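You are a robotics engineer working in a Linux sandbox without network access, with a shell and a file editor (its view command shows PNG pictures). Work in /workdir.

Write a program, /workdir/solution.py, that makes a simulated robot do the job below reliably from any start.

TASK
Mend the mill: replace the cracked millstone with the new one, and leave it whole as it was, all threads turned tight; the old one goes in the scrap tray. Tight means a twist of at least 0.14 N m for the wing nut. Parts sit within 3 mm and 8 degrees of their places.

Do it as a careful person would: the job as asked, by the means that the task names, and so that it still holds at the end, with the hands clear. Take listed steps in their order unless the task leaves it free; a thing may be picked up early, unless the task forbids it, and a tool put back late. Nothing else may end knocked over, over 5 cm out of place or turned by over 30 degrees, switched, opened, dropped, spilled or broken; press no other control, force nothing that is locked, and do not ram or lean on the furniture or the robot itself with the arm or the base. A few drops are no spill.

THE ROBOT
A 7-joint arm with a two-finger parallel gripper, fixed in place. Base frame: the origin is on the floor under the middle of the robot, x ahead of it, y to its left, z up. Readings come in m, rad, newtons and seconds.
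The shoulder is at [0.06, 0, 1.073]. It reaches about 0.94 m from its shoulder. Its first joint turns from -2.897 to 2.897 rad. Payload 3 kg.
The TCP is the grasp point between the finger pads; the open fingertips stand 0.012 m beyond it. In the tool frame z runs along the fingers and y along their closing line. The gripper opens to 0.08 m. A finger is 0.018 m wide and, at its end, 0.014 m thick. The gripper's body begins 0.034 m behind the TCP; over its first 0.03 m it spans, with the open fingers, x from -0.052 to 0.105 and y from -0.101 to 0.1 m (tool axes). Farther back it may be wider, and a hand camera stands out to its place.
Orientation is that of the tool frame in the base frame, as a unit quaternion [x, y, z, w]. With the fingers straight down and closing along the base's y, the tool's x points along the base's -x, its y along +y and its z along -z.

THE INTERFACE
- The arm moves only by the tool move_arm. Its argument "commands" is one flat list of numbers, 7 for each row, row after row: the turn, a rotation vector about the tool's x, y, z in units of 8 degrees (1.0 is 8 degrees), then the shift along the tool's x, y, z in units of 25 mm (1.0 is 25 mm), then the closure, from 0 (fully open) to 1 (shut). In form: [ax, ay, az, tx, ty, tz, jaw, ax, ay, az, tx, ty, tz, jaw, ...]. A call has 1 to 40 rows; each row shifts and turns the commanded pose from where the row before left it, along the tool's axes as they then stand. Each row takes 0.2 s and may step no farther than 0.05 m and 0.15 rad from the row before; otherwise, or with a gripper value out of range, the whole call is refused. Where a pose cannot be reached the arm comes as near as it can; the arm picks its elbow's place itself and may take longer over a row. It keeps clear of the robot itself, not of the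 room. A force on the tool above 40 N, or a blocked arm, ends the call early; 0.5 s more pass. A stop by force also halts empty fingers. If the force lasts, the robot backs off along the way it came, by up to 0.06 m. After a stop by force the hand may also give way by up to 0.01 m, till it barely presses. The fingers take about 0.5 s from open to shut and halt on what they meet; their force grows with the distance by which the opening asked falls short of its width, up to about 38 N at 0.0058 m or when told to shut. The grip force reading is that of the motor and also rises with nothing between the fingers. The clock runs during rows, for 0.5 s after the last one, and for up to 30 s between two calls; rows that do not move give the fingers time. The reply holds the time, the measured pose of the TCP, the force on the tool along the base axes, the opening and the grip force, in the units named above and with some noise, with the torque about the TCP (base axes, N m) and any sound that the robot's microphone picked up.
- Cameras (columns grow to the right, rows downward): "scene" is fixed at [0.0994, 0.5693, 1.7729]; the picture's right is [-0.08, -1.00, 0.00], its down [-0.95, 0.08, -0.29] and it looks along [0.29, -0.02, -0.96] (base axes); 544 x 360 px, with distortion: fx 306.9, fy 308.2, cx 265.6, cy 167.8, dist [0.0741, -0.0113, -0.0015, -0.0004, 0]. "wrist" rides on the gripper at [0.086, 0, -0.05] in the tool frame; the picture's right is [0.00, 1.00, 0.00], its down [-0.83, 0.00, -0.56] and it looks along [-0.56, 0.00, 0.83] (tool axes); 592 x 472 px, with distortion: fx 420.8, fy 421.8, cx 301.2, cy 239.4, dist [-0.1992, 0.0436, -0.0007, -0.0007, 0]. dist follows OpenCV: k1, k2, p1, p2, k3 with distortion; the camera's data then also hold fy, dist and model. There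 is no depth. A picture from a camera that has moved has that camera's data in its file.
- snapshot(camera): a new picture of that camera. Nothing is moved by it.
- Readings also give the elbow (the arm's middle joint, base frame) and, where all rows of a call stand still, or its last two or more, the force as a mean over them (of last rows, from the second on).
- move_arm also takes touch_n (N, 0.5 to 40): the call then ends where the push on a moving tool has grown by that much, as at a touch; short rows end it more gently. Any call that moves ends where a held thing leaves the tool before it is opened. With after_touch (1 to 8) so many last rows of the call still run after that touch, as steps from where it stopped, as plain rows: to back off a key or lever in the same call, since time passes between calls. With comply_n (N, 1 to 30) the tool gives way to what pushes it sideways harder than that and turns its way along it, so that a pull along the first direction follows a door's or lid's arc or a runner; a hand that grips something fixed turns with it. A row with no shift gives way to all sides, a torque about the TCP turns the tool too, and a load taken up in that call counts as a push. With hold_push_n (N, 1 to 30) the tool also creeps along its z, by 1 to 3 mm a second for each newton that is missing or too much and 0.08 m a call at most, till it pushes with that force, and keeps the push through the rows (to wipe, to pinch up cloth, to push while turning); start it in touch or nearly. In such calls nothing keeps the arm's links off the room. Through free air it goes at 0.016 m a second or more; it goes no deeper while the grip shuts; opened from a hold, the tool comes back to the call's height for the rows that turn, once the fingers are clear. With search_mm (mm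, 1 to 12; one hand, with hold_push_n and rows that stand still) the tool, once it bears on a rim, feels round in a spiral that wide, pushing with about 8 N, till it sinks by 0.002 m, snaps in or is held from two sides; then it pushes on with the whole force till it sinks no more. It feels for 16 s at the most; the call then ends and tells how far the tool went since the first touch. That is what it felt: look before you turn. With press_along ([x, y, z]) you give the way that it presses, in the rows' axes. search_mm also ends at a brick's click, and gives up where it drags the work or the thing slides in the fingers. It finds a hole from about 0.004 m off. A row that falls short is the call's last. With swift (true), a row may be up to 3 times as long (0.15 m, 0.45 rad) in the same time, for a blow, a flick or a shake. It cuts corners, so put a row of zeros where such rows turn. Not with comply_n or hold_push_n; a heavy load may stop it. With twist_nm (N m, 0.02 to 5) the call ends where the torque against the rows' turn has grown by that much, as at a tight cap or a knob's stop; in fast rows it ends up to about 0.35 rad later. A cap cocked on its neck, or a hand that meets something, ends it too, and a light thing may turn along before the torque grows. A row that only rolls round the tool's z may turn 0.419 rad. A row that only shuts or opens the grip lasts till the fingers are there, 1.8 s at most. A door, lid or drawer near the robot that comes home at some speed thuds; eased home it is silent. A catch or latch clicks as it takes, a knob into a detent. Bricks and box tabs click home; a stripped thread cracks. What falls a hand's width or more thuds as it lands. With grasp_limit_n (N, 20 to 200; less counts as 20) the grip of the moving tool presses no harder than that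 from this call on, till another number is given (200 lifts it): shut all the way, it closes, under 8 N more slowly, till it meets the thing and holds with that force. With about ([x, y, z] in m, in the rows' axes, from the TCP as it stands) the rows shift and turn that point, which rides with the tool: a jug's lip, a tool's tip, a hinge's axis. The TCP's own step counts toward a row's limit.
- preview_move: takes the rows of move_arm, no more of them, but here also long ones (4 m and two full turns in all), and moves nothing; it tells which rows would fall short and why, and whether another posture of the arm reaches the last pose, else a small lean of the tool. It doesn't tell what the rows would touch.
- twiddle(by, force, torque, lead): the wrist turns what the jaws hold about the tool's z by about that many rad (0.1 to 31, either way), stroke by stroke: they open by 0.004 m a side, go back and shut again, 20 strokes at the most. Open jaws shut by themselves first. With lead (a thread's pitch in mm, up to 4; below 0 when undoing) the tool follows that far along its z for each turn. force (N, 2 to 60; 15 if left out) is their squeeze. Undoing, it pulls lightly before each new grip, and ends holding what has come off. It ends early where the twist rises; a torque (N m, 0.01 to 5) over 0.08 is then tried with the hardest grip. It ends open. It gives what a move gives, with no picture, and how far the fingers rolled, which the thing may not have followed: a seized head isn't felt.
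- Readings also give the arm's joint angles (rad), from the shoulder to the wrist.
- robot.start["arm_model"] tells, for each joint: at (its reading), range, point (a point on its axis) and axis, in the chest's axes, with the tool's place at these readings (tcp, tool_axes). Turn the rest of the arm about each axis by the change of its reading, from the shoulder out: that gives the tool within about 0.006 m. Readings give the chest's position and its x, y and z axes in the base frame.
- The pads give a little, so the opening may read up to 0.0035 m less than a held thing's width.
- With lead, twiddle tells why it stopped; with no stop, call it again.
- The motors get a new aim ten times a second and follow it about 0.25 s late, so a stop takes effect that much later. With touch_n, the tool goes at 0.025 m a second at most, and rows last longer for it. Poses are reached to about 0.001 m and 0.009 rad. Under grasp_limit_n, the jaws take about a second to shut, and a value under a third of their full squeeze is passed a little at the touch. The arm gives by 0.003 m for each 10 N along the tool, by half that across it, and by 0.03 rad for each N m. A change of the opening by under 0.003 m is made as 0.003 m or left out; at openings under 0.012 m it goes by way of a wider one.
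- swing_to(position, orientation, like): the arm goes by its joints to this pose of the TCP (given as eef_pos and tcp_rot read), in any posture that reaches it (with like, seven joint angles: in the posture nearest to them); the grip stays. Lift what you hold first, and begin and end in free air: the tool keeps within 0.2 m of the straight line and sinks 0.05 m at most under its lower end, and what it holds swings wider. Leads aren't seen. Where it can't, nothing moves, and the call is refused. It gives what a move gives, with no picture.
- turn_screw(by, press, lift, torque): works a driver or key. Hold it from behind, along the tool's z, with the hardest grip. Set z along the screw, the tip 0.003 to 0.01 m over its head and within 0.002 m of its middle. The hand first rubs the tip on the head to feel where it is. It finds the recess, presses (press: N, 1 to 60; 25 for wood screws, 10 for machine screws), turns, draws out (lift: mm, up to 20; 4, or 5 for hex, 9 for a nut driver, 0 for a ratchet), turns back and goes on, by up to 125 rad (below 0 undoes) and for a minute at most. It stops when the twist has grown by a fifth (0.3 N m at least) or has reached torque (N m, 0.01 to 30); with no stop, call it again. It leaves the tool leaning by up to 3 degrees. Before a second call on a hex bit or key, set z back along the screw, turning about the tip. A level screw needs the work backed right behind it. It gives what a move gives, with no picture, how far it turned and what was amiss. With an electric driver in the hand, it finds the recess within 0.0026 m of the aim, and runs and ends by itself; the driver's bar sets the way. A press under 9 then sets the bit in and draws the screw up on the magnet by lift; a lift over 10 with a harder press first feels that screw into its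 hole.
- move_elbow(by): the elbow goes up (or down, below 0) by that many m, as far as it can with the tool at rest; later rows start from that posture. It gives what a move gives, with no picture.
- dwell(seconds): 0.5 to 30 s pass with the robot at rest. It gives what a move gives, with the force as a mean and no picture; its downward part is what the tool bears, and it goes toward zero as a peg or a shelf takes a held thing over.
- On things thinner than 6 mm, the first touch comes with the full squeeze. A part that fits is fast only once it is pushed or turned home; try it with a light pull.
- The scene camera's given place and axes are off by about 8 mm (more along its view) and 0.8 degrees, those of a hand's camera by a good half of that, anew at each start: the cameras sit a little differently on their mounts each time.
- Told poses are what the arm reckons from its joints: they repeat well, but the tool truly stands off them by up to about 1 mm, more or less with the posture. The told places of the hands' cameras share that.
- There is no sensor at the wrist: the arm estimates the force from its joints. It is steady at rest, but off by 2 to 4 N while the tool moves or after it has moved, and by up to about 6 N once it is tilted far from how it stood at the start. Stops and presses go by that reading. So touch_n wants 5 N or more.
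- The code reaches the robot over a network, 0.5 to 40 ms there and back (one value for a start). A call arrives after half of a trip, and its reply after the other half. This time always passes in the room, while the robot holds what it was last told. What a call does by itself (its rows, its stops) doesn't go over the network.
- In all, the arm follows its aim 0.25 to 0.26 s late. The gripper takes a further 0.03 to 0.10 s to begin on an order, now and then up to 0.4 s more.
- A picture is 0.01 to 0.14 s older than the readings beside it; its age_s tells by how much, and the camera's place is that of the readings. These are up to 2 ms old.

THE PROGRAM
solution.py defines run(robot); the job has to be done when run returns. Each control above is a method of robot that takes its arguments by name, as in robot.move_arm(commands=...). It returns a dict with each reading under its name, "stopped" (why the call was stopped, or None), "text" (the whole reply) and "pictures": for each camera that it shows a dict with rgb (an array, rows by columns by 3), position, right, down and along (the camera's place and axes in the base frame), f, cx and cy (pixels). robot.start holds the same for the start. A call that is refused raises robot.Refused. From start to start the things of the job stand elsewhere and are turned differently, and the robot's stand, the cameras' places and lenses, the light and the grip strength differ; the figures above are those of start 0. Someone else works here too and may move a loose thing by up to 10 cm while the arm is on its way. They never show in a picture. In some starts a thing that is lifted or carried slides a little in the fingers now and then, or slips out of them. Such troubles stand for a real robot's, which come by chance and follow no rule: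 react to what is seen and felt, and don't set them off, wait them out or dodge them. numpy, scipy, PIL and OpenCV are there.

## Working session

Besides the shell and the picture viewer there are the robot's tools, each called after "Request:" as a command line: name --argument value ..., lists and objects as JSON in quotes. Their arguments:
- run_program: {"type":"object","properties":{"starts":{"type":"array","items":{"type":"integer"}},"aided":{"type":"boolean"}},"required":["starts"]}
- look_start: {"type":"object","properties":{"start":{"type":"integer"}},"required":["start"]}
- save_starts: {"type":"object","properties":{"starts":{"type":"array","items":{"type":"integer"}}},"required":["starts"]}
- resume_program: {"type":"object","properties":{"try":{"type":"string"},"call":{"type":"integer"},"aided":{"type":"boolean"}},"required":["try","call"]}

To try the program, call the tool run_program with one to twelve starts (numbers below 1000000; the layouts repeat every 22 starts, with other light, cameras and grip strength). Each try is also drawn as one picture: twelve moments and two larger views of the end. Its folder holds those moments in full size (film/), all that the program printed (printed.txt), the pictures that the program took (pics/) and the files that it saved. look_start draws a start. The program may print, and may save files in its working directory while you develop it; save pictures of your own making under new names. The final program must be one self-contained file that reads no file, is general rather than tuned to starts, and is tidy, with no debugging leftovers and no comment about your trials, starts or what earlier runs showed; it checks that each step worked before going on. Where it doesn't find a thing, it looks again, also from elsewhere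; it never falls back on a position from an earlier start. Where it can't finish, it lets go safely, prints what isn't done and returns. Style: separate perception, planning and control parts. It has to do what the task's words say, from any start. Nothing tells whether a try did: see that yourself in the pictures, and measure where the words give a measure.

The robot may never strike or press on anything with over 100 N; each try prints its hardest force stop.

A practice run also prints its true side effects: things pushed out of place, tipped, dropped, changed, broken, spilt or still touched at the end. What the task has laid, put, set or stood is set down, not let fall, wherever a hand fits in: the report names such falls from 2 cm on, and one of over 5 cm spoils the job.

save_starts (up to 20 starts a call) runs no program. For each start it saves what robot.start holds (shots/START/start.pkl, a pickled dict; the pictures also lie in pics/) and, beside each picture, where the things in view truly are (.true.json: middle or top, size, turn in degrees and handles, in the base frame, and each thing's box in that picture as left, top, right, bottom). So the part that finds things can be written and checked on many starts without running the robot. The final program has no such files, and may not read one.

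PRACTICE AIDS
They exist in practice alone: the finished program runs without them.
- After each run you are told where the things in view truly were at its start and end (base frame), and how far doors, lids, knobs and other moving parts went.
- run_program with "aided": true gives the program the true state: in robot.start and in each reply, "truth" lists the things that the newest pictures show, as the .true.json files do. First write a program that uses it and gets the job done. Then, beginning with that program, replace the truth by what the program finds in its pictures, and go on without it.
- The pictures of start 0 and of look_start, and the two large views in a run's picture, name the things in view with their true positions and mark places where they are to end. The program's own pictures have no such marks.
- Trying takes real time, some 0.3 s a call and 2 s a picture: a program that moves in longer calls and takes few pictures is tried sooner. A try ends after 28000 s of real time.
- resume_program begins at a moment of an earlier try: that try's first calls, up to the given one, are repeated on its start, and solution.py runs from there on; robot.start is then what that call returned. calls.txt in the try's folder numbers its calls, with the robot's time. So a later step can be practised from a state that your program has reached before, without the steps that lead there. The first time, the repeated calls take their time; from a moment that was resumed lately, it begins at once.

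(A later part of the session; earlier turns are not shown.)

```bash
cd /workdir && cat src/30_view.py src/35_find.py src/38_eyes.py
```

```text
# ---------------------------------------------------------------- perception

def camera_pose(picture):
    axes = np.column_stack([picture['right'], picture['down'], picture['along']])
    return frame(picture['position'], turn(turn_vector(axes)))


def chroma(rgb):
    logs = np.log(rgb.astype(np.float32) + 6)
    return logs[..., [0, 2]] - logs[..., [1]]


def commonest_chroma(rgb):
    values = chroma(cv2.blur(rgb, (5, 5)))[::3, ::3].reshape(-1, 2)
    counts, first, second = np.histogram2d(*values.T, bins=60, range=[[-1.5, 1.5]] * 2)
    row, column = np.unravel_index(cv2.blur(counts, (3, 3)).argmax(), counts.shape)
    return np.array([first[row], second[column]]) + 0.025


class Mount:
    """How the hand camera sits on the tool: as told, and the correction found by calibration."""

    def __init__(self, told):
        self.told = told
        self.correction = np.eye(4)


class View:
    """One picture of the hand camera, with its colours scaled so that the table is (1, 1, 1)."""

    def __init__(self, picture, mount, table_chroma, gap):
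        self.mount = mount
        self.told = camera_pose(picture)
        self.tool = self.told @ invert(mount.told)
        self.fingers = finger_shape(round(gap, 3))
        self.focal = np.array([picture['f'], picture['fy']])
        self.centre = np.array([picture['cx'], picture['cy']])
        self.lens = np.array(picture['dist'], float)
        rgb = np.asarray(picture['rgb'])
        self.size = np.array(rgb.shape[1::-1])
        smooth = cv2.GaussianBlur(rgb, (0, 0), 1.2)
        alike = length(chroma(smooth) - table_chroma) < 0.2
        table = np.median(smooth[alike] if alike.sum() > 500 else smooth.reshape(-1, 3), axis=0)
        self.image = cv2.GaussianBlur(rgb.astype(np.float32), (0, 0), 0.6) * np.float32(1 / table[1])
        self.colour = (smooth / table).astype(np.float32)
        self._gradients = {}

    @property
    def camera(self):
        return self.told @ self.mount.correction

    @property
    def eye(self):
        return self.camera[:3, 3]

    def gradients(self, step):
        """The colour's change across and down the picture, over about step pixels."""
        if step not in self._gradients:
            smooth = cv2.GaussianBlur(self.image, (0, 0), 0.55 * step)
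            self._gradients[step] = [cv2.Sobel(smooth, -1, *order, scale=step / 8) for order in ((1, 0), (0, 1))]
        return self._gradients[step]

    def project(self, points):
        """Pixels of base-frame points; those far outside the picture get a place off it."""
        local = carry(invert(self.camera), points)
        depth = np.maximum(local[..., 2], 1e-3)
        x, y = np.clip(local[..., 0] / depth, -1.2, 1.2), np.clip(local[..., 1] / depth, -1.2, 1.2)
        k1, k2, p1, p2, k3 = self.lens
        square = x * x + y * y
        scale = 1 + square * (k1 + square * (k2 + square * k3))
        bent = np.stack([x * scale + 2 * p1 * x * y + p2 * (square + 2 * x * x),
                         y * scale + p1 * (square + 2 * y * y) + 2 * p2 * x * y], -1)
        return bent * self.focal + self.centre

    def on_level(self, pixels, z):
        """Where the rays through these pixels meet the level plane at height z."""
        matrix = np.array([[self.focal[0], 0, self.centre[0]], [0, self.focal[1], self.centre[1]], [0, 0, 1]])
        flat = cv2.undistortPoints(np.array(pixels, float).reshape(-1, 1, 2), matrix, self.lens)[:, 0]
        rays = np.column_stack([flat, np.ones(len(flat))]) @ self.camera[:3, :3].T
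        return self.eye + rays * ((z - self.eye[2]) / np.minimum(rays[:, 2], -1e-3))[:, None]

    def mask(self, colour):
        """The pixels of a colour, judged against that of the table."""
        red, green, blue = np.moveaxis(self.colour + 0.04, -1, 0)
        warm, cold = red / green, blue / green
        return {'table': (warm < 1.22) & (np.abs(cold - 1) < 0.2),
                'tan': (warm > 1.6) & (warm < 2.6) & (cold > 0.5) & (cold < 0.82),
                'yellow': (warm < 2.4) & (cold < 0.56),
                'grey': (warm > 1.25) & (warm < 1.9) & (cold > 0.8),
                'white': (warm > 1.25) & (warm < 1.9) & (cold > 0.76) & (green > 0.75)}[colour]

    def silhouette(self, solids):
        """The pixels that convex solids take up; each is given by its corners in the base frame."""
        cover = np.zeros(self.size[::-1], np.uint8)
        for corners in solids:
            points = corners[:, None] + (corners - corners[:, None]) * np.linspace(0, 0.5, 4)[:, None, None, None]
            points = points[(points - self.eye) @ self.camera[:3, 2] > 0.01]
            if len(points):
                cv2.fillConvexPoly(cover, cv2.convexHull(self.project(points).astype(np.int32)), 1)
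        return cover

    def covered(self, bodies):
        """The pixels on or near the fingers and these bodies, but for flat ones that can bear a thing."""
        solids = [carry(pose, corners) for shape, pose in [(self.fingers, self.tool), *bodies] for corners, _ in shape.solids]
        cover = self.silhouette(corners for corners in solids if corners[:, 2].max() > TABLE + 0.018)
        return cv2.dilate(cover, np.ones((9, 9))) > 0

    def filled(self, shape, pose):
        """The share of a shape's silhouette that shows neither the table nor the fingers."""
        cover = self.silhouette(carry(pose, corners) for corners, _ in shape.solids) > 0
        return (cover & ~self.mask('table') & ~self.covered([])).sum() / max(cover.sum(), 1)

    def shows(self, mask, points):
        """Which points lie in the picture on the pixels of a mask."""
        pixels = self.project(points)
        inside = self.inside(pixels)
        columns, rows = (pixels * inside[..., None]).round().astype(int).T
        return inside & mask[rows, columns].T

    def inside(self, pixels, border=3):
        return np.all((pixels > border) & (pixels < self.size - 1 - border), -1)

    def sees(self, points, others=()):
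        """Which points lie in the picture and behind neither the fingers nor the other things."""
        seen = self.inside(self.project(points))
        for shape, pose in [(self.fingers, self.tool), *others]:
            back = invert(pose)
            seen[seen] = ~shape.hides(carry(back, points[seen]), carry(back, self.eye), 0.001)
        return seen

    def edges(self, shape, pose, others=()):
        """The visible edge samples of a shape at a pose, in the shape's frame."""
        eye = carry(invert(pose), self.eye)
        marks = shape.edges(eye)
        marks = marks[~shape.hides(marks[:, :3], eye, -0.0005)]
        return marks[self.sees(carry(pose, marks[:, :3]), others)]

    def normals(self, points, tangents):
        """Pixels of edge samples and the unit steps across the edges toward their inner sides."""
        pixels = self.project(points)
        run = self.project(points + 1e-4 * tangents) - pixels
        return pixels, run[..., ::-1] * [1, -1] / (length(run)[..., None] + 1e-9)


def sample(image, pixels):
    pixels = np.asarray(pixels, np.float32)
    return cv2.remap(image, pixels[..., 0], pixels[..., 1], cv2.INTER_LINEAR, borderMode=cv2.BORDER_REPLICATE)


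def contrast(change, signs):
    """How strongly colour steps (last axis) speak for edges of the given signs."""
    return np.where(signs == 0, length(change) / np.sqrt(3), (signs * change.mean(-1)).clip(0))


def match_edges(view, shape, pose, reach, others=()):
    """For each visible edge sample, the step in pixels to the likeliest picture edge within reach.

    Returns the points, the steps, how a point's motion changes its step, and the edges' strengths.
    """
    marks = view.edges(shape, pose, others)
    points = carry(pose, marks[:, :3])
    if len(marks) == 0:
        return points, np.zeros(0), np.zeros((0, 3)), np.zeros(0)
    pixels, normals = view.normals(points, marks[:, 3:6] @ pose[:3, :3].T)
    steps = np.arange(-np.ceil(reach) - 2, np.ceil(reach) + 2.1, 0.5)
    across = pixels[:, None] + steps[:, None] * normals[:, None]
    along = normals[:, None, ::-1] * [1, -1]
    profile = sum(sample(view.image, across + side * along) for side in (-1, 0, 1)) / 3
    strength = contrast(profile[:, 3:] - profile[:, :-3], marks[:, 6:])
    steps = (steps[3:] + steps[:-3])[1:-1] / 2
    before, here, after = strength[:, :-2], strength[:, 1:-1], strength[:, 2:]
    merit = np.sqrt(here) * np.exp(-(steps / reach) ** 2) * ((here >= before) & (here > after))
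    best = np.arange(len(marks)), merit.argmax(1)
    bend = np.minimum(before[best] - 2 * here[best] + after[best], -1e-6)
    offsets = steps[best[1]] + (0.25 * (before[best] - after[best]) / bend).clip(-0.5, 0.5)
    slopes = np.column_stack([((view.project(points + 1e-5 * axis) - pixels) * normals).sum(1) / 1e-5
                              for axis in np.eye(3)])
    return points, offsets, slopes, np.where(merit[best] > 0, (here[best] - 0.015) / 0.04, 0).clip(0, 1)


def edge_weights(offsets, strengths, reach):
    return strengths / (1 + (offsets / (0.35 * reach)) ** 2) ** 2


Sighting = collections.namedtuple('Sighting', 'pose quality evidence information', defaults=(0.0, -np.inf, None))
LIKELY, SURE = 0.52, 0.72     # qualities of a sighting


def fit(view, shape, guess, spread, others=(), start=None, reaches=(5, 4, 3, 2, 2)):
    """The pose near guess whose edges lie best on the picture's; its quality is the share that do.

    Its evidence also grows with their number, so that a pose gains nothing by hiding them.
    spread tells how far the pose may differ: shifts along and turns about the base axes.
    """
    pose, prior = guess if start is None else start, 1 / np.square(spread)
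    for reach in reaches:
        points, offsets, slopes, strengths = match_edges(view, shape, pose, reach, others)
        if len(points) < 20:
            return Sighting(pose)
        rates = np.hstack([slopes, np.cross(points - pose[:3, 3], slopes)])
        change = np.zeros(6)
        for _ in range(3):
            weighted = rates.T * edge_weights(offsets - rates @ change, strengths, reach) * 4 / reach ** 2
            information = weighted @ rates + np.diag(prior)
            change = np.linalg.solve(information, weighted @ offsets - prior * pose_error(pose, guess))
        pose = nudged(pose, change)
    quality = float(np.mean(strengths * (np.abs(offsets - rates @ change) < 1.2)))
    return Sighting(pose, quality, (quality - 0.35) * np.sqrt(len(points)), information)


def slide(view, shape, pose, spread, others):
    """Slide a shape's outline over the picture; returns (score, pose) for the places where it matches."""
    marks = view.edges(shape, pose, others)
    if len(marks) < 20:
        return []
    weight = np.sqrt(len(marks))
    marks = marks[np.linspace(0, len(marks) - 1, min(len(marks), 240)).astype(int)]
    points = carry(pose, marks[:, :3])
    pixels, normals = view.normals(points, marks[:, 3:6] @ pose[:3, :3].T)
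    middle = points.mean(0)
    rates = (view.project(middle + 1e-4 * np.eye(3)) - view.project(middle)).T / 1e-4 * spread[:3]
    radius = 2.5 * np.linalg.norm(rates, 2)
    step = int(np.clip(radius / 14, 2, 4))
    axis = np.arange(-(radius // step) - 1, radius // step + 2) * step
    grid = np.stack(np.meshgrid(axis, axis), -1).reshape(-1, 2)
    across, down = (sample(gradient, pixels + grid[:, None]) for gradient in view.gradients(step))
    strength = contrast(across * normals[:, :1] + down * normals[:, 1:], marks[:, 6])
    scores = (weight * (strength / (strength + 0.08) - 0.2).mean(1)).astype(np.float32)
    peaks = np.flatnonzero(scores >= cv2.dilate(scores.reshape(len(axis), -1), np.ones((3, 3))).ravel())
    back = np.linalg.pinv(rates) * np.array(spread[:3])[:, None]
    return [(scores[peak], shifted(pose, back @ grid[peak])) for peak in peaks[np.argsort(-scores[peaks])[:3]]]


def locate(view, shape, guesses, spread, others=(), tries=4):
    """The best sighting of a shape that lies within spread of one of the guessed poses."""
    best, starts = Sighting(guesses[0]), zip(guesses, guesses)
    for _ in range(2):
        places = [(score, place, guess) for start, guess in starts
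                  for score, place in slide(view, shape, start, spread, others)]
        starts = []
        for _, place, guess in sorted(places, key=lambda entry: -entry[0])[:tries]:
            seen = fit(view, shape, guess, spread, others, place)
            if seen.evidence > best.evidence:
                best, starts = seen, [(seen.pose, guess)]
    return best


def calibrate(mount, sightings, guess):
    """Correct the camera's mount so that sightings (view, seen) of one thing agree; returns its pose."""
    information = np.diag(1 / np.square([0.05, 0.05, 0.001, 0.001, 0.001, 1] + [0.005, 0.005, 0.008] + [0.01] * 3))
    pull = -information @ np.r_[np.zeros(6), pose_error(mount.correction, np.eye(4))]
    for view, seen in sightings:
        axes = view.told[:3, :3]
        lever = np.cross(axes.T, seen.pose[:3, 3] - view.eye).T
        rates = np.hstack([np.eye(6), -np.block([[axes, lever], [np.zeros((3, 3)), axes]])])
        weight = np.linalg.inv(np.linalg.inv(seen.information) + np.diag(np.square([0.0003] * 3 + [0.002] * 3)))
        information += rates.T @ weight @ rates
        pull += rates.T @ weight @ pose_error(seen.pose, guess)
    change = np.linalg.solve(information, pull)
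    mount.correction = nudged(mount.correction, change[6:])
    return nudged(guess, change[:6])


def spot(view, thing, bodies):
    """Places of patches that have the thing's colour and about its size, the likeliest first."""
    mask = (view.mask(thing.colour) & ~view.covered(bodies)).astype(np.uint8)
    mask = cv2.morphologyEx(cv2.morphologyEx(mask, cv2.MORPH_OPEN, np.ones((3, 3))), cv2.MORPH_CLOSE, np.ones((5, 5)))
    ground = view.mask('table') | view.mask('tan') | view.mask('yellow')
    height = TABLE + thing.spot[2]
    found = []
    for outline in cv2.findContours(mask, cv2.RETR_EXTERNAL, cv2.CHAIN_APPROX_NONE)[0]:
        if len(outline) < 12:
            continue
        moments = cv2.moments(cv2.convexHull(view.on_level(outline[:, 0], height)[:, :2].astype(np.float32)))
        if not thing.area / 5 < moments['m00'] < thing.area * 5:
            continue
        place = np.array([moments['m10'] / moments['m00'], moments['m01'] / moments['m00'], height])
        patch = cv2.fillConvexPoly(np.zeros_like(mask), cv2.convexHull(outline), 1)
        around = cv2.dilate(patch, np.ones((19, 19))) > cv2.dilate(patch, np.ones((11, 11)))
        if around.any() and ground[around].mean() > 0.35 and apart(place, SHOULDER) < 1.0:
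            found.append((abs(np.log(moments['m00'] / thing.area)) - ground[around].mean(), place))
    return [place for _, place in sorted(found, key=lambda entry: entry[0])]


def recognise(view, thing, place, floor, bodies):
    """The best sighting of a thing that rests somehow on a level floor, at a place from spot."""
    sightings, off = [], 0.004 + 0.06 * np.sqrt(thing.area)
    for rest in thing.rests:
        guesses, level = [], abs(rest[2, 2]) > 0.9
        for yaw in np.arange(0, (thing.symmetry if level else 2 * np.pi) - 1e-6, rad(10)):
            pose = upright(floor * UP, yaw) @ rest
            middle = carry(pose, thing.spot)
            guesses.append(shifted(pose, view.on_level(view.project(place), middle[2])[0] - middle))
        tilt = 0.01 if level else 0.03
        sightings.append(locate(view, thing.shape, guesses, [off, off, 0.001, tilt, tilt, 0.15], bodies, 6))
        if sightings[0].quality > SURE:
            break
    return max((seen._replace(quality=seen.quality * min(1, view.filled(thing.shape, seen.pose) / 0.6))
                for seen in sightings), key=lambda seen: seen.quality)


class Ground:
    """A map of the table top: where the views show it bare, and where they show something else."""

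    CELL = 0.006

    def __init__(self, views, bodies):
        self.points = self._grid(1.2) + TABLE * UP
        self.bare, self.taken = np.zeros((2, *self.points.shape[:2]), bool)
        for view in views:
            table = view.mask('table')
            self.bare |= view.shows(table & ~view.covered([]), self.points)
            self.taken |= view.shows(~table & ~view.covered(bodies), self.points)
        self.taken &= ~self.bare
        self.room = self.CELL * cv2.distanceTransform(cv2.medianBlur(self.bare.astype(np.uint8), 3), cv2.DIST_L2, 5)

    def _grid(self, half_size):
        axis = np.arange(-(half_size // self.CELL), half_size // self.CELL + 1) * self.CELL
        return np.stack([*np.meshgrid(axis, axis), np.zeros((len(axis), len(axis)))], -1)

    def block(self, point):
        """Note that something now lies near this point."""
        self.room = np.minimum(self.room, apart(self.points, point) - 0.06)

    def notch(self, half_width):
        """Where a board of this width stands across the view: (how well it fits, its lower edge's pose)."""
        evidence = self.bare.astype(np.float32) - self.taken
        places = []
        for yaw in rad(np.arange(0, 360, 2)):
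            x, y, _ = np.moveaxis(self._grid(half_width + 0.05) @ turn(UP * yaw), -1, 0)
            front, back = (-0.03 < y) & (y < 0), (0 < y) & (y < 0.03)
            within, beside = np.abs(x) < half_width, np.abs(np.abs(x) - half_width - 0.02) < 0.02
            pattern = 1.0 * (within & front) - (within & back) + 4.0 * (beside & back)
            scores = cv2.filter2D(evidence, -1, pattern / np.abs(pattern).sum())
            places.append((scores.max(), upright(self.points.reshape(-1, 3)[scores.argmax()], yaw)))
        return max(places, key=lambda place: place[0])


class Eyes:
    """Takes pictures with the hand camera and keeps the world's poses up to date from them."""

    def __init__(self, robot, world):
        self.robot, self.world = robot, world
        self.mount = Mount(invert(tool_pose(robot.start)) @ camera_pose(robot.start['pictures']['wrist']))
        self.table_chroma = None

    def scene_bearing(self):
        """The direction in which the fixed camera looks at the table."""
        position, along = camera_pose(self.robot.start['pictures']['scene'])[:3, [3, 2]].T
        return bearing(position + along * (TABLE - position[2]) / along[2])

    def look(self, gap):
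        picture = self.robot.snapshot(camera='wrist')['pictures']['wrist']
        if self.table_chroma is None:
            self.table_chroma = commonest_chroma(np.asarray(picture['rgb']))
        view = View(picture, self.mount, self.table_chroma, gap)
        if self.world.held:
            self.world.held.pose = view.tool @ self.world.grip
        return view

    def others(self, thing):
        """All that can hide the thing, a part in the hand included."""
        held = self.world.held
        return self.world.bodies(thing) + ([(held.shape, held.pose)] if held not in (None, thing) else [])

    def accept(self, thing, seen):
        """Take a good enough sighting as the thing's pose; the mill takes its parts along."""
        if seen.quality < LIKELY:
            return False
        if thing is self.world.mill:
            for part in self.world.mounted():
                part.pose = seen.pose @ invert(thing.pose) @ part.pose
        thing.pose, thing.seen = seen.pose, True
        return True

    def calibrate(self, views, whole):
        """Correct the camera's mount from views of the whole mill, and place the mill and its parts."""
        for size in (0.009, 0.005, 0.002, 0.001):
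            sightings = [(view, locate(view, whole.shape, [whole.pose], [size] * 3 + [3 * size] * 3)) for view in views]
            sightings = [(view, seen) for view, seen in sightings if seen.quality >= LIKELY]
            if len(sightings) < 3:
                raise Setback('the mill is not where it was first seen')
            whole.pose = calibrate(self.mount, sightings, whole.pose)
        if sum(length(seen.pose[:3, 3] - whole.position) < 0.002 for _, seen in sightings) < len(views):
            raise Setback('the views of the mill do not agree')
        mill = self.world.mill
        mill.pose, mill.seen = upright(whole.position, yaw_of(whole.pose)), True
        for part in self.world.stack:
            part.pose, part.seen = self.world.on_spindle(part.seat, yaw_of(mill.pose)), True

    def pick_out(self, views, thing):
        """Look for a thing wherever the views show the table; a sighting in full view counts most."""
        others, best, best_score = self.others(thing), Sighting(thing.pose), 0
        for view in views:
            for place in spot(view, thing, others)[:3]:
                if best_score < SURE:
                    seen = recognise(view, thing, place, self.world.floor(place, thing), others)
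                    score = seen.quality * view.inside(view.project(carry(seen.pose, thing.shape.corners()))).mean()
                    if score > best_score:
                        best, best_score = seen, score
        if thing is self.world.mill and abs(wrap(yaw_of(best.pose) - yaw_of(thing.pose))) > np.pi / 2:
            best = best._replace(pose=best.pose @ upright(0 * UP, np.pi))
        return self.accept(thing, best)

    def follow(self, view, thing):
        """Refine the pose of a thing that should still be about where it was; tells whether it is."""
        turns = np.linspace(-1, 1, 11) * min(0.45 * thing.symmetry, rad(20))
        if thing in self.world.mounted():
            heights = {self.world.height(thing), thing.seat}
            turns = np.arange(0, np.pi, rad(10)) if thing is self.world.nut else turns
            return self._on_spindle(view, thing, heights, yaw_of(thing.pose) + turns)
        guesses = [turned(thing.pose, angle * UP, thing.position) for angle in turns]
        steady = thing is self.world.mill
        spread = [0.002, 0.002, 1e-4, 1e-4, 1e-4, 0.02] if steady else [0.004, 0.004, 0.0005, 0.005, 0.005, 0.1]
        return self.accept(thing, locate(view, thing.shape, guesses, spread, self.others(thing)))

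    def _on_spindle(self, view, part, heights, yaws):
        guesses = [self.world.on_spindle(height, yaw) for height in heights for yaw in yaws]
        tilt = 0.005
        if part is self.world.crank:
            guesses, tilt = [drooping(guess, angle) for guess in guesses for angle in rad([1, 6, 12])], 0.04
        spread = [0.001, 0.001, 0.003, tilt, tilt, 0.1]
        return self.accept(part, locate(view, part.shape, guesses, spread, self.others(part), 8))

    def search(self, view, thing):
        """Look for a missing thing: on the spindle if it was near it, and on all that lies below."""
        world = self.world
        if thing in world.parts and apart(thing.position, world.mill.position) < 0.05:
            if not self.follow(view, world.mill):
                self.pick_out([view], world.mill)
            heights = np.arange(thing.seat, SPINDLE_TIP, 0.006)[:3]
            if self._on_spindle(view, thing, heights, np.arange(0, thing.symmetry, rad(8))):
                return True
        return self.pick_out([view], thing)

    def measure_grip(self, view, grasp):
        """Find how the held part sits in the fingers; tells whether it could be seen there."""
        part = self.world.held
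        meant = view.tool @ invert(grasp.tool)
        guesses = [part.pose] + [shifted(turned(meant, meant[:3, :3] @ play, view.tool[:3, 3]), -slid * UP)
                                 for play in part.play for slid in (0, 0.004, 0.008, 0.013, 0.018)]
        seen = locate(view, part.shape, guesses, [0.002, 0.002, 0.002, 0.04, 0.04, 0.1], self.others(part), 8)
        if self.accept(part, seen):
            self.world.grip = invert(view.tool) @ part.pose
        return seen.quality >= LIKELY

    def is_bare(self, view, point):
        """Whether nothing but the table shows around a point on it."""
        around = point + np.vstack([radius * heading(np.arange(24) * np.pi / 12) for radius in (0.02, 0.04, 0.06)])
        return view.shows(~view.mask('table') & ~view.covered(self.others(None)), around).mean() < 0.1
```

```bash
cd /workdir && cat src/40_kinematics.py src/45_planner.py src/50_arm.py
```

```text
# ---------------------------------------------------------------- planning

class Kinematics:
    """The arm's model; it works on many postures at once."""

    SWIVELS = np.arange(-1.6, 1.7, 0.4)

    def __init__(self, start):
        model = start['arm_model']
        chest = frame(start['chest position'], np.transpose(start['chest axes']))
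        self.zero = np.array(model['at'])
        self.low, self.high = np.transpose(model['range'])
        self.low[3:6], self.high[4] = (0.5, -2.1, 0.1), 2.1     # keeps the elbow up and the wrist from flipping
        self.points = carry(chest, model['point'])
        self.axes = (model['axis'] / length(model['axis'])[:, None]) @ chest[:3, :3].T
        self.tool = chest @ frame(model['tcp'], np.transpose(model['tool_axes']))

    def forward(self, joints):
        """Tool poses, and a point on each joint's axis with its direction."""
        pose, step = np.tile(np.eye(4), (2, len(joints), 1, 1))
        points, axes = [], []
        for point, axis, angles in zip(self.points, self.axes, (joints - self.zero).T):
            points.append(pose[:, :3, :3] @ point + pose[:, :3, 3])
            axes.append(pose[:, :3, :3] @ axis)
            step[:, :3, :3] = turn(np.outer(angles, axis))
            step[:, :3, 3] = point - step[:, :3, :3] @ point
            pose = pose @ step
        return pose @ self.tool, np.stack(points, 1), np.stack(axes, 1)

    def solve(self, poses, joints, rounds):
        """Postures near joints that reach the poses, the third joint held, and their room to the limits."""
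        for _ in range(rounds):
            tools, points, axes = self.forward(joints)
            errors = np.hstack([poses[:, :3, 3] - tools[:, :3, 3],
                                0.3 * turn_vector(poses[:, :3, :3] @ tools[:, :3, :3].swapaxes(1, 2))])
            rates = np.concatenate([np.cross(axes, tools[:, None, :3, 3] - points), 0.3 * axes], 2)
            rates[:, 2] = 0
            steps = np.linalg.solve(rates @ rates.swapaxes(1, 2) + 2e-4 * np.eye(7), rates @ errors[..., None])[..., 0]
            joints = joints + steps * 0.4 / np.abs(steps).max(1, keepdims=True).clip(0.4)
        middle = (self.low + self.high) / 2
        joints = middle + wrap(joints - middle)
        room = np.minimum(joints - self.low, self.high - joints).min(1)
        return joints, np.where(length(errors) < 0.001, room, -1)

    def postures(self, stages):
        """For each series of nearby poses (stage, series), its easiest postures and the strain in them."""
        stages = np.repeat(stages, len(self.SWIVELS), 1)
        swivels = np.resize(self.SWIVELS, stages.shape[1])
        azimuths, across = bearing(stages[0, :, :3, 3]), stages[0, :, :3, 1]
        rolls = azimuths - np.arctan2(across[:, 1], across[:, 0]) + np.pi / 2
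        seeds = np.column_stack(np.broadcast_arrays(azimuths - 0.7 * swivels, 0.3, swivels, 1.9, 0, 1, rolls))
        postures, rooms = [], []
        for stage in stages:
            joints, room = self.solve(stage, postures[-1] if postures else seeds, 8 if postures else 16)
            steady = np.abs(joints - postures[-1]).max(1) < 1.5 if postures else True
            postures.append(joints)
            rooms.append(np.where(steady, room, -1))
        room = np.min(rooms, 0)
        strain = np.where(room > 0.03, 0.05 / room.clip(0.03, 0.5) + 0.3 * swivels ** 2, np.inf)
        best = strain.reshape(-1, len(self.SWIVELS)).argmin(1) + np.arange(0, len(strain), len(self.SWIVELS))
        return np.array(postures)[:, best], strain[best]


def above(pose):
    """The pose from which the hand goes straight down to work at this one."""
    return shifted(pose, UP * np.clip(TABLE + 0.19 - pose[2, 3], 0, 0.08))


def overhead(pose, height=0.25):
    """The pose raised above the mill's top, and drawn in to where the arm reaches at that height."""
    position = pose[:3, 3]
    inward = -heading(bearing(position)) * max(0, apart(position, SHOULDER) - 0.76)
    return shifted(pose, inward + UP * max(0, TABLE + height - position[2]))


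def setting_lean(grip):
    """The hand's lean for setting down a part, as upright as the table lets it be; and the tilt that is left."""
    level = np.arctan2(grip[0, 2], -grip[2, 2])
    for tilt in rad([0, 90, -90, 180]):
        wanted = wrap(level + tilt)
        lean = np.clip(wanted, *LEANS)
        if abs(lean - wanted) < rad(22):
            return lean, abs(tilt) + abs(lean - wanted)


class Planner:
    """Chooses grasps, places and postures that the arm reaches with ease and with room around the hand."""

    AMPLE = 0.04

    def __init__(self, start, world):
        self.world, self.arm = world, Kinematics(start)
        self.palm = palm_shape().skin(0.01)
        self.ground = None

    def clearance(self, joints, opening, bodies):
        """For each posture, the least distance of the hand and the forearm from the bodies."""
        tools, pivots, _ = self.arm.forward(joints)
        skin = np.vstack([self.palm, finger_shape(opening).skin(0.006)])
        points = skin @ tools[:, :3, :3].swapaxes(1, 2) + tools[:, None, :3, 3]
        forearm = np.stack([pivots[:, 4], 0.7 * pivots[:, 4] + 0.3 * pivots[:, 3]])
        room = np.minimum(self.AMPLE, forearm[..., 2].min(0) - TABLE - 0.075)
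        for shape, pose in bodies:
            local, corners = carry(invert(pose), points), shape.corners()
            near = np.all((local > corners.min(0) - self.AMPLE) & (local < corners.max(0) + self.AMPLE), -1)
            np.minimum.at(room, np.nonzero(near)[0], shape.distance(local[near]))
            room = np.minimum(room, shape.distance(carry(invert(pose), forearm)).min(0) - 0.08)
        return room

    def costs(self, works, opening, part, on_spindle=False, later=()):
        """How awkward it is to handle a part at each of these tool poses; endless where it can't be done.

        later holds further lists of poses, which the arm has to reach from these without a new posture.
        """
        bodies = self.world.bodies(part, *([self.world.mill, *self.world.mounted()] if on_spindle else []))
        postures, costs = self.arm.postures([[*map(overhead, works)], [*map(above, works)], works, *later])
        reached = np.isfinite(costs)
        if reached.any():
            room = np.min([self.clearance(joints[reached], opening, bodies) for joints in postures], 0)
            costs[reached] += np.where(room > 0.001, 0.003 / room.clip(0.001), np.inf)
        return costs

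    @staticmethod
    def cheapest(options, costs, what):
        if not np.isfinite(costs).any():
            raise Setback(f'the hand cannot get at {what}')
        return options[int(np.argmin(costs))]

    def grasp(self, part, seat_yaw=None):
        """The best grasp of a part; with seat_yaw it also has to serve for seating it at that yaw."""
        opening = part.grasps[0].opening
        costs = self.costs([part.pose @ grasp.tool for grasp in part.grasps], opening, part,
                           part in self.world.mounted())
        if seat_yaw is not None:
            seat = self.world.on_spindle(part.seat, seat_yaw)
            costs += self.costs([seat @ grasp.tool for grasp in part.grasps], opening, part, True).clip(None, 3)
        return self.cheapest(part.grasps, costs + [grasp.cost for grasp in part.grasps], f'the {part.name}')

    def viewpoint(self, part):
        """A pose above which the camera has a close view of a part."""
        works = [frame(part.middle + 0.03 * UP, hand(yaw, rad(25))) for yaw in rad(np.arange(0, 360, 20))]
        return self.cheapest(works, self.costs(works, OPEN, part), f'the {part.name}')

    def rescue(self, part):
        """The grasp of a fallen part that lets it be set down most upright."""
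        point = carry(part.pose, part.crosswise.tool[:3, 3])
        point[2] = max(point[2], self.world.floor(point, part) + 0.015)
        axis = part.pose[:3, 2]
        yaws = np.arctan2(axis[1], axis[0]) + rad([0, 180])
        if abs(axis[2]) > 0.9:
            yaws = yaw_of(part.pose) + rad([-90, 90] if part is self.world.nut else np.arange(0, 360, 30))
        works = [frame(point, hand(yaw, lean)) for yaw in yaws for lean in np.linspace(*LEANS, 12)]
        tilts = np.array([setting_lean(invert(work) @ part.pose)[1] for work in works])
        work = self.cheapest(works, self.costs(works, part.crosswise.opening, part) + 3 * tilts, f'the {part.name}')
        return part.crosswise._replace(tool=invert(part.pose) @ work)

    def seating(self, part, yaw, offsets):
        """The yaws at which to try the held part on its seat: these offsets from yaw, or from one like it."""
        yaws = yaw + np.arange(0, 2 * np.pi - 1e-6, part.symmetry)
        first, *later = [[self.world.on_spindle(part.seat, each + offset) @ invert(self.world.grip) for each in yaws]
                         for offset in offsets]
        costs = self.costs(first, part.grasps[0].opening, part, True, later)
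        return self.cheapest(yaws, costs + (part is not self.world.new) * (yaws != yaw), 'the spindle') + offsets

    def parking(self, part, tool, opening):
        """A pose for the held part on bare table, near the mill and well away from all other things."""
        world = self.world
        points, room = self.ground.points[::6, ::6].reshape(-1, 3), self.ground.room[::6, ::6].ravel()
        for thing in world.standing():
            if thing in world.parts and thing not in world.mounted():
                room = np.minimum(room, apart(points, thing.middle) - 0.05)
        merit = 3 * room.clip(None, 0.11) - apart(points, world.mill.position)
        merit -= 10 * (room < 0.06) + 3 * (np.abs(apart(points, SHOULDER) - 0.56) - 0.12).clip(0)
        places, costs, lean = [], [], setting_lean(world.grip)[0]
        for index in np.argsort(-merit)[:8]:
            for angle in rad(np.arange(-180, 180, 30)):
                yaw = yaw_of(tool) + bearing(points[index]) - bearing(tool[:3, 3]) + angle
                place = frame(axes=hand(yaw, lean)) @ world.grip
                places.append(part.resting(shifted(place, points[index] - carry(place, part.spot)), TABLE))
                costs.append(0.05 * abs(angle) - merit[index])
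        costs += self.costs([place @ invert(world.grip) for place in places], opening, part)
        return self.cheapest(places, costs, 'a free place on the table')

    def in_tray(self, part, opening, yaws=rad(np.arange(0, 360, 10))):
        """A pose for the held part in the middle of the tray, tipped so that the palm clears the rim."""
        places = []
        for yaw in yaws:
            place = upright(self.world.tray.position, yaw)
            across = (place @ invert(self.world.grip))[:3, 1]
            places.append(part.resting(turned(place, -rad(10) * across, place[:3, 3]), TABLE + 0.004))
        costs = self.costs([place @ invert(self.world.grip) for place in places], opening, part)
        return self.cheapest(places, costs, 'the scrap tray')

    def route(self, pose, joints, work, later, stride):
        """The way to work: the pose to which the tool rises, then poses and postures at most stride (rad) apart."""
        routes = []
        for height in (0.25, 0.29, 0.33):
            first, last = overhead(pose, height), overhead(work, height)
            postures, strain = self.arm.postures([[stage] for stage in (last, above(work), work, *later)])
            if not np.isfinite(strain[0]):
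                continue
            start, goal = self.arm.solve(first[None], joints[None], 8)[0][0], postures[0, 0]
            stops = np.linspace(start, goal, int(np.abs(goal - start).max() / stride) + 2)
            lifted, room = self.arm.solve(np.array([overhead(tool, height) for tool in self.arm.forward(stops)[0]]), stops, 8)
            stops[1:-1] = np.where(room[:, None] > 0, lifted, stops)[1:-1]
            way = np.vstack([np.linspace(*leg, 6) for leg in zip(stops, stops[1:])])
            poses = [*self.arm.forward(stops)[0][1:-1], last]
            routes.append((self.clearance(way, OPEN, self.world.bodies()).min(), first, list(zip(poses, stops[1:]))))
            if routes[-1][0] > 0.025:
                break
        if not routes:
            raise Setback('the arm does not reach that far')
        return max(routes, key=lambda route: route[0])[1:]

    def sweep(self, centre):
        """Poses from which the hand camera sees the table, outward from the bearing centre."""
        return [frame(SHOULDER + 0.42 * heading(azimuth) + (TABLE + 0.46) * UP, hand(azimuth + np.pi, rad(4)))
                for azimuth in centre + rad([0, -35, 35, -70, 70])]

    def round_the_mill(self, position):
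        """Poses from which views of the mill tell how the camera sits on the hand."""
        return [overhead(frame(position, hand(bearing(position) + rad(yaw), rad(lean))), 0.26)
                for yaw, lean in ((290, 45), (310, 0), (220, 0), (130, 0), (60, 45))]

    def lookouts(self, point):
        """Poses from which to search for something that was last known to be at or over a point."""
        near = [overhead(frame(point, hand(bearing(point) + rad(yaw), rad(20))), 0.3) for yaw in (290, 75)]
        return near + self.sweep(bearing(point))


# ---------------------------------------------------------------- control

class Arm:
    """Moves the tool through poses given in the base frame, and holds the latest readings.

    aim is the pose that the robot was last told to hold; its rows count from there.
    """

    def __init__(self, robot):
        self.robot = robot
        self.opening = OPEN
        self._read(robot.start, tool_pose(robot.start))

    def _read(self, reply, aim):
        self.pose, self.joints = tool_pose(reply), np.array(reply['joint angles'])
        self.gap, self.twist = reply['finger_gap'], reply['moment'][2]
        self.stopped = reply.get('stopped')
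        self.aim = self.pose if self.stopped else aim

    def reckon(self, slack):
        """With nothing pushing on the hand, count the next rows from its pose if that is over slack off the aim."""
        error = pose_error(self.pose, self.aim)
        if length(error[:3]) > slack or length(error[3:]) > 0.012:
            self.aim = self.pose

    def _rows(self, start, goal, stride, roll):
        """Even steps from one pose to another; roll limits a step that only turns about the tool's z."""
        vector, shift = turn_vector(start[:3, :3].T @ goal[:3, :3]), goal[:3, 3] - start[:3, 3]
        limit = roll if length(vector[:2]) < 1e-6 and length(shift) < 0.001 else min(roll, 0.12)
        count = int(max(length(shift) / stride, length(vector) / limit)) + 1
        return [[*vector / count / rad(8), *shift @ start[:3, :3] @ turn(vector * row / count) / count / 0.025,
                 1 - self.opening / OPEN] for row in range(count)]

    def move(self, *poses, stride=0.025, roll=0.12, **options):
        """Go through the poses; tells whether nothing stopped the tool."""
        rows = [row for leg in zip([self.aim, *poses], poses) for row in self._rows(*leg, stride, roll)]
        for first in range(0, len(rows), 40):
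            self._read(self.robot.move_arm(commands=np.ravel(rows[first:first + 40]).tolist(), **options), poses[-1])
            if self.stopped:
                break
        return not self.stopped

    def grip(self, opening):
        self.opening = opening
        self._read(self.robot.move_arm(commands=[0.0] * 6 + [1 - opening / OPEN]), self.aim)

    def swing(self, pose, posture):
        """Go to a pose by the joints; tells whether the robot found a way."""
        orientation = Rotation.from_matrix(pose[:3, :3]).as_quat().tolist()
        try:
            reply = self.robot.swing_to(position=pose[:3, 3].tolist(), orientation=orientation, like=posture.tolist())
        except self.robot.Refused:
            return False
        self._read(reply, pose)
        return True
```

```bash
cd /workdir && cat src/60_handler.py src/65_nut.py src/70_job.py
```

```text
class Handler:
    """Finds, takes, carries and sets down the parts, and checks each of these as it goes."""

    TOUCH = 10      # N

    def __init__(self, robot):
        self.world = World()
        self.arm = Arm(robot)
        self.eyes = Eyes(robot, self.world)
        self.planner = Planner(robot.start, self.world)
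        self.grasp = None

    def look(self):
        return self.eyes.look(self.arm.gap)

    def check_hold(self):
        part = self.world.held
        if part and (self.arm.gap < 0.002 or 'left the tool' in (self.arm.stopped or '')):
            self.release()
            part.seen = False
            raise Setback(f'the {part.name} slipped out of the fingers')

    def check_arrival(self, pose):
        self.arm.reckon(0.002)
        self.check_hold()
        if self.arm.stopped or length(pose[:3, 3] - self.arm.pose[:3, 3]) > 0.008:
            raise Setback(f'the hand did not get where it should: {self.arm.stopped}')

    def move(self, *poses, **options):
        """Move through free air."""
        self.arm.move(*poses, **options)
        self.check_arrival(poses[-1])

    def feel(self, *poses, stride=0.004):
        """Move slowly, and stop at a touch; tells whether the way was free."""
        free = self.arm.move(*poses, stride=stride, roll=0.06, touch_n=self.TOUCH)
        self.check_hold()
        return free

    def hover(self, pose):
        """Feel the way to a pose in free air, and make up for what the hand then stands off it."""
        self.feel(pose)
        self.arm.reckon(0.0009)
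        self.feel(pose)

    def withdraw(self, pose):
        """Move away toward a pose, as far as the arm gets."""
        self.arm.move(pose)
        self.check_arrival(self.arm.pose)

    def swing(self, pose, posture):
        """Go by the joints to a posture; tells whether the robot found a way."""
        if not self.arm.swing(pose, posture):
            return False
        self.check_arrival(pose)
        return True

    def travel(self, work, later=()):
        """Go over all things to the pose above work, in a posture that also serves the later poses."""
        for stride in (1.0, 0.3):
            first, swings = self.planner.route(self.arm.pose, self.arm.joints, work, later, stride)
            if first[2, 3] > self.arm.pose[2, 3] + 0.005:
                self.move(above(self.arm.pose), first)
            if all(self.swing(*each) for each in swings):
                break
        else:
            raise Setback('the arm finds no way there')
        if self.arm.pose[2, 3] > work[2, 3] + 0.005:
            self.move(above(work))

    def confirm(self, thing, view=None):
        """See that a thing is where it should be, and refine its pose."""
        if not self.eyes.follow(view or self.look(), thing):
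            thing.seen = False
            raise Setback(f'the {thing.name} is not where it was')

    def find(self, thing):
        """Search for a thing that has gone missing, from one place after another."""
        if thing.seen:
            return
        for lookout in self.planner.lookouts(thing.position):
            self.travel(lookout)
            if self.eyes.search(self.look(), thing):
                return
        raise Setback(f'the {thing.name} is nowhere to be seen')

    def reach(self, part, grasp):
        """Bring the open fingers around a part."""
        self.grasp = grasp
        self.travel(part.pose @ grasp.tool)
        self.arm.grip(grasp.opening)
        self.confirm(part)
        self.move(above(part.pose @ grasp.tool))
        self.feel(part.pose @ grasp.tool)
        self.confirm(part)
        self.hover(part.pose @ grasp.tool)
        if length((part.pose @ grasp.tool - self.arm.pose)[:3, 3]) > 0.0025:
            raise Setback(f'something keeps the fingers off the {part.name}')

    def close(self, part):
        """Shut the fingers on a part, which they centre between them."""
        self.arm.grip(0)
        if abs(self.arm.gap - self.grasp.width) > 0.005:
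            self.arm.grip(self.grasp.opening)
            part.seen = False
            raise Setback(f'the fingers missed the {part.name}')
        self.world.held, self.world.grip = part, invert(self.arm.pose) @ part.pose
        self.world.grip[1, 3] = invert(self.grasp.tool)[1, 3]

    def holding(self, pose):
        """The tool's pose that brings the held part to this one."""
        return pose @ invert(self.world.grip)

    def release(self, opening=None):
        part, self.world.held = self.world.held, None
        part.pose = self.arm.pose @ self.world.grip
        self.arm.grip(opening or self.grasp.opening)

    def draw_off(self, part):
        """If the held part is on the spindle, level it, lift it clear and bring it out from over the mill."""
        world = self.world
        for _ in range(6):
            part.pose = self.arm.pose @ world.grip
            if apart(part.position, world.mill.position) > 0.008:
                return
            if world.height(part) > SPINDLE_TIP + 0.006:
                return self.withdraw(overhead(shifted(self.arm.pose, -0.12 * heading(bearing(part.position)))))
            self.feel(*[self.holding(world.on_spindle(height, yaw_of(part.pose)))
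                        for height in (world.height(part), SPINDLE_TIP + 0.009)])
        raise Setback(f'the {part.name} sticks on the spindle')

    def stand_up(self, part):
        """Take a fallen part and set it down on a free place, as upright as one move can bring it."""
        self.travel(self.planner.viewpoint(part))
        if not self.eyes.pick_out([self.look()], part):
            part.seen = False
            raise Setback(f'the {part.name} is not where it was')
        if part.fallen:
            self.grasp = self.planner.rescue(part)
            self.travel(part.pose @ self.grasp.tool)
            self.arm.grip(self.grasp.opening)
            for _ in range(2):
                self.feel(part.pose @ self.grasp.tool)
            self.close(part)
            self.park()

    def take(self, part, seat_yaw=None):
        """Get a part into the hand and free of the mill, wherever it is."""
        self.find(part)
        for _ in range(4):
            if part.fallen:
                self.stand_up(part)
        if part.fallen:
            raise Setback(f'the {part.name} does not stay upright')
        self.reach(part, self.planner.grasp(part, seat_yaw))
        self.close(part)
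        self.draw_off(part)

    def lower(self, part, place, opening=None):
        """Set the held part down at a place below the hand, let go, and see where it has come to rest."""
        self.move(above(self.holding(place)))
        for _ in range(3):
            if self.feel(self.holding(shifted(place, -0.002 * UP))):
                break
        if self.arm.pose[2, 3] > self.holding(place)[2, 3] + 0.025:
            self.planner.ground.block(place[:3, 3])
            raise Setback(f'the {part.name} meets something above its place')
        self.release(opening)
        self.withdraw(above(self.arm.pose))
        part.pose = upright([*part.position[:2], self.world.floor(part.position, part)], yaw_of(part.pose))
        part.seen = tilt_of(place) < rad(45) and self.eyes.follow(self.look(), part)
        self.find(part)

    def park(self):
        """Set what the hand holds down on a free place of the table."""
        part = self.world.held
        self.draw_off(part)
        place = self.planner.parking(part, self.arm.pose, self.grasp.opening)
        work, middle = self.holding(place), carry(place, part.spot)
        self.travel(work)
        view = self.look()
        if not self.eyes.is_bare(view, [*middle[:2], TABLE]):
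            self.planner.ground.block(middle)
            raise Setback('something lies on the place that was free')
        self.eyes.measure_grip(view, self.grasp)
        self.lower(part, part.resting(work @ self.world.grip, TABLE))

    def thread(self, part, height, yaws, bearer):
        """Lower the held part down the spindle to a height, in line with the thing that is to bear it.

        Where it rides on its key, try the next yaw; once all are tried, or where it catches
        higher up, try a little to the side.
        """
        world = self.world
        self.find(world.mill)
        works = [self.holding(world.on_spindle(height, yaw)) for yaw in yaws]
        self.travel(works[0], works[1:])
        view = self.look()
        seen = self.eyes.measure_grip(view, self.grasp)
        self.confirm(world.mill, view)
        if bearer is not world.mill:
            self.eyes.follow(view, bearer)
        centre = aside = (bearer.position - world.mill.position) * [1, 1, 0]
        lowest, rides, misses = np.inf, 0, 0
        for attempt in range(16):
            slip = pose_error(world.grip, invert(self.grasp.tool))
            if not seen or length(slip[:3]) > 0.008 or abs(slip[4]) > rad(10):
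                break
            now = world.height(part)
            if now < height + 0.002:
                return
            start = SPINDLE_TIP + 0.004 if now > SPINDLE_TIP - 0.012 else max(now + 0.003, height + 0.009)
            if attempt:
                self.feel(shifted(self.arm.aim, (start - now) * UP))
                if now < lowest - 0.003:
                    lowest, centre = now, aside
                rides += now < height + 0.008
                if now >= height + 0.008 or rides % len(yaws) == 0:
                    misses += 1
                    aside = centre + (0.0006 + 0.00012 * misses) * heading(2.4 * misses)
            top, bottom = (shifted(self.holding(world.on_spindle(level, yaws[rides % len(yaws)])), aside)
                           for level in (start, height - 0.001))
            if start > SPINDLE_TIP:
                self.hover(top)
            self.feel(top)
            self.feel(bottom)
            seen = self.eyes.measure_grip(self.look(), self.grasp)
        raise Setback(f'the {part.name} did not go down the spindle')


class Wrench:
    """Turns the wing nut on the spindle by half-turn strokes of the wrist."""

    TIGHT = 0.6     # N m; well over what the task asks and the reading's noise
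    STUCK = 1.3     # N m; more would drag the mill round

    def __init__(self, handler):
        self.handler, self.arm, self.world = handler, handler.arm, handler.world
        self.nut = handler.world.nut
        self.height, self.twists = None, []

    def angle(self, yaw):
        """A yaw of the hand, counted from the middle of the wrist's range."""
        return wrap(yaw - bearing(self.world.mill.position) - rad(228))

    def tool(self, height, angle):
        return self.world.on_spindle(height, angle - self.angle(0)) @ self.nut.grasps[0].tool

    def reach(self):
        nut = self.nut
        self.handler.reach(nut, min(nut.grasps, key=lambda grasp: abs(self.angle(yaw_of(nut.pose @ grasp.tool)))))
        self.height = self.world.height(nut)

    def stroke(self, end, step, limit):
        """Grip the nut and turn it along its thread, step by step, till the hand is at the angle end.

        It stops short, and tells so, where the nut resists with more than limit (N m).
        """
        start = self.angle(yaw_of(self.arm.aim))
        self.handler.move(self.tool(self.height, start))
        self.twists.append(self.arm.twist)
        self.arm.grip(0)
        if abs(self.arm.gap - self.handler.grasp.width) > 0.005:
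            self.give_up('the fingers missed the wing nut')
        angles = np.linspace(start, end, int(abs(end - start) / step) + 2)
        for before, angle in zip(angles, angles[1:]):
            self.height = max(self.height + (angle - before) * PITCH / (2 * np.pi), self.nut.seat)
            if not self.arm.move(self.tool(self.height, angle), roll=0.25) or self.arm.gap < 0.002:
                self.give_up('the fingers lost the wing nut')
            self.nut.pose = self.arm.pose @ invert(self.handler.grasp.tool)
            if np.sign(start - end) * (self.arm.twist - np.median(self.twists)) > limit:
                self.arm.grip(self.handler.grasp.opening)
                return False
            self.twists.append(self.arm.twist)
        return True

    def give_up(self, reason):
        self.arm.grip(self.handler.grasp.opening)
        self.nut.seen = False
        raise Setback(reason)

    def wind_back(self, end):
        """Open the fingers and turn the empty hand back to the angle end."""
        self.arm.grip(self.handler.grasp.opening)
        angles = np.linspace(self.angle(yaw_of(self.arm.aim)), end, 3)
        self.handler.move(*[self.tool(self.height, angle) for angle in angles], roll=0.3)

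    def is_loose(self):
        """Whether the gripped nut follows a light pull."""
        aim, start = self.arm.aim, self.arm.pose
        self.arm.move(shifted(aim, 0.004 * UP), stride=0.002)
        rise = self.arm.pose[2, 3] - start[2, 3]
        self.arm.move(aim, stride=0.002)
        return rise > 0.0025

    def undo(self):
        """Unscrew the nut; it ends in the hand."""
        self.reach()
        for _ in range(24):
            if not self.stroke(np.pi / 2, rad(45), self.STUCK):
                raise Setback('the wing nut does not turn')
            if self.height > THREAD_TOP - 0.002 and self.is_loose():
                self.handler.close(self.nut)
                self.world.crank.pose = drooping(self.world.crank.pose, CRANK_DROOP - tilt_of(self.world.crank.pose))
                return
            self.wind_back(-np.pi / 2)
        raise Setback('the wing nut does not come off')

    def start(self):
        """Set the held nut on the thread and let go of it."""
        yaw = yaw_of(self.tool(0, np.pi / 2) @ self.world.grip)
        self.handler.thread(self.nut, THREAD_TOP, [yaw], self.world.mill)
        self.handler.release()
        self.height = THREAD_TOP

    def tighten(self):
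        """Screw the nut down till it resists; the fingers are around it and end open."""
        for _ in range(24):
            step = rad(12 if self.height > self.nut.seat + PITCH else 6)
            if not self.stroke(-np.pi / 2, step, self.TIGHT):
                return
            self.wind_back(np.pi / 2)
        raise Setback('the wing nut turns on without getting tight')


# ---------------------------------------------------------------- the job

class Job:
    """The steps of the repair; each can start over from whatever state a setback has left."""

    ATTEMPTS = 6

    def __init__(self, robot):
        self.handler = Handler(robot)
        self.wrench = Wrench(self.handler)
        self.world, self.eyes, self.planner = self.handler.world, self.handler.eyes, self.handler.planner

    def steps(self):
        world = self.world
        return [('find the mill, the new stone and the tray', self.survey),
                ('take off the wing nut', lambda: self.take_off(world.nut)),
                ('take off the crank', lambda: self.take_off(world.crank)),
                ('take off the runner', lambda: self.take_off(world.runner)),
                ('put the cracked stone in the scrap tray', self.scrap),
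                ('fit the new stone', lambda: self.fit(world.new, [0, -20, 20])),
                ('fit the runner', lambda: self.fit(world.runner, [0])),
                ('fit the crank', lambda: self.fit(world.crank, [0])),
                ('screw the wing nut tight', self.screw_on),
                ('draw the hand back', self.draw_back)]

    def view_from(self, pose):
        self.handler.travel(pose)
        return self.handler.look()

    def survey(self):
        world, whole, views = self.world, self.world.whole_mill(), []
        for thing in world.standing():
            thing.seen = False
        for pose in self.planner.sweep(self.eyes.scene_bearing()):
            views.append(self.view_from(pose))
            if len(views) >= 3 and self.eyes.pick_out(views, whole):
                break
        else:
            raise Setback('the mill is nowhere to be seen')
        self.eyes.calibrate([self.view_from(pose) for pose in self.planner.round_the_mill(whole.position)], whole)
        self.planner.ground = Ground(views, world.bodies())
        fitting, world.leaflet.pose = self.planner.ground.notch(world.leaflet.shape.corners()[:, 0].max())
        world.leaflet.seen = fitting > 0.6
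        for thing in (world.tray, world.new):
            if not self.eyes.pick_out(views, thing):
                thing.pose = shifted(world.mill.pose, -0.15 * heading(bearing(world.mill.position)))
                self.handler.find(thing)

    def take_off(self, part):
        self.handler.find(part)
        if part in self.world.mounted():
            if part is self.world.nut:
                self.wrench.undo()
            else:
                self.handler.take(part)
            self.handler.park()

    def scrap(self):
        world, handler, opening = self.world, self.handler, 0.068
        handler.find(world.old)
        if world.scrapped():
            return
        handler.take(world.old)
        handler.find(world.tray)
        handler.travel(handler.holding(self.planner.in_tray(world.old, opening)))
        view = handler.look()
        self.eyes.measure_grip(view, handler.grasp)
        handler.confirm(world.tray, view)
        yaw = yaw_of(world.old.pose)
        handler.lower(world.old, self.planner.in_tray(world.old, opening, [yaw]), opening)
        if not world.scrapped():
            raise Setback('the cracked stone is not in the tray')

    def fit(self, part, offsets):
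        """Seat a part in line with the mill, trying these offsets (degrees) in turn till its key takes."""
        world, handler = self.world, self.handler
        yaw, bearer = yaw_of(world.mill.pose), world.runner if part is world.crank else world.mill
        yaw += wrap(yaw_of(bearer.pose) - yaw, bearer.symmetry)
        handler.take(part, None if part is world.new else yaw)
        handler.thread(part, part.seat, self.planner.seating(part, yaw, rad(offsets)), bearer)
        if part is world.crank:
            handler.feel(handler.holding(world.on_spindle(part.seat, yaw + CRANK_LEAD)))
        handler.release()
        handler.withdraw(above(handler.arm.pose))
        handler.confirm(part)
        if world.height(part) > part.seat + 0.0045:
            raise Setback(f'the {part.name} is not on its seat')

    def screw_on(self):
        world, handler, nut = self.world, self.handler, self.world.nut
        handler.find(nut)
        if nut in world.mounted():
            self.wrench.reach()
        else:
            handler.take(nut)
            self.wrench.start()
        self.wrench.tighten()
        handler.withdraw(above(handler.arm.pose))
        handler.confirm(nut)
        if world.height(nut) > nut.seat + 0.002:
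            raise Setback('the wing nut is not down on the crank')

    def draw_back(self):
        self.handler.travel(self.planner.sweep(self.eyes.scene_bearing())[0])

    def attempt(self, name, step):
        """Carry out a step, starting over after each setback; tells whether it worked."""
        for _ in range(self.ATTEMPTS):
            try:
                if self.world.held:
                    self.handler.park()
                step()
                return True
            except (Setback, self.handler.arm.robot.Refused) as setback:
                print(f'{name}: {setback}')
        return False


def run(robot):
    job = Job(robot)
    steps = job.steps()
    for number, (name, step) in enumerate(steps):
        if not job.attempt(name, step):
            job.attempt(*steps[-1])
            print('Not done:', '; '.join(name for name, _ in steps[number:]))
            return
    print('The mill is mended.')
```

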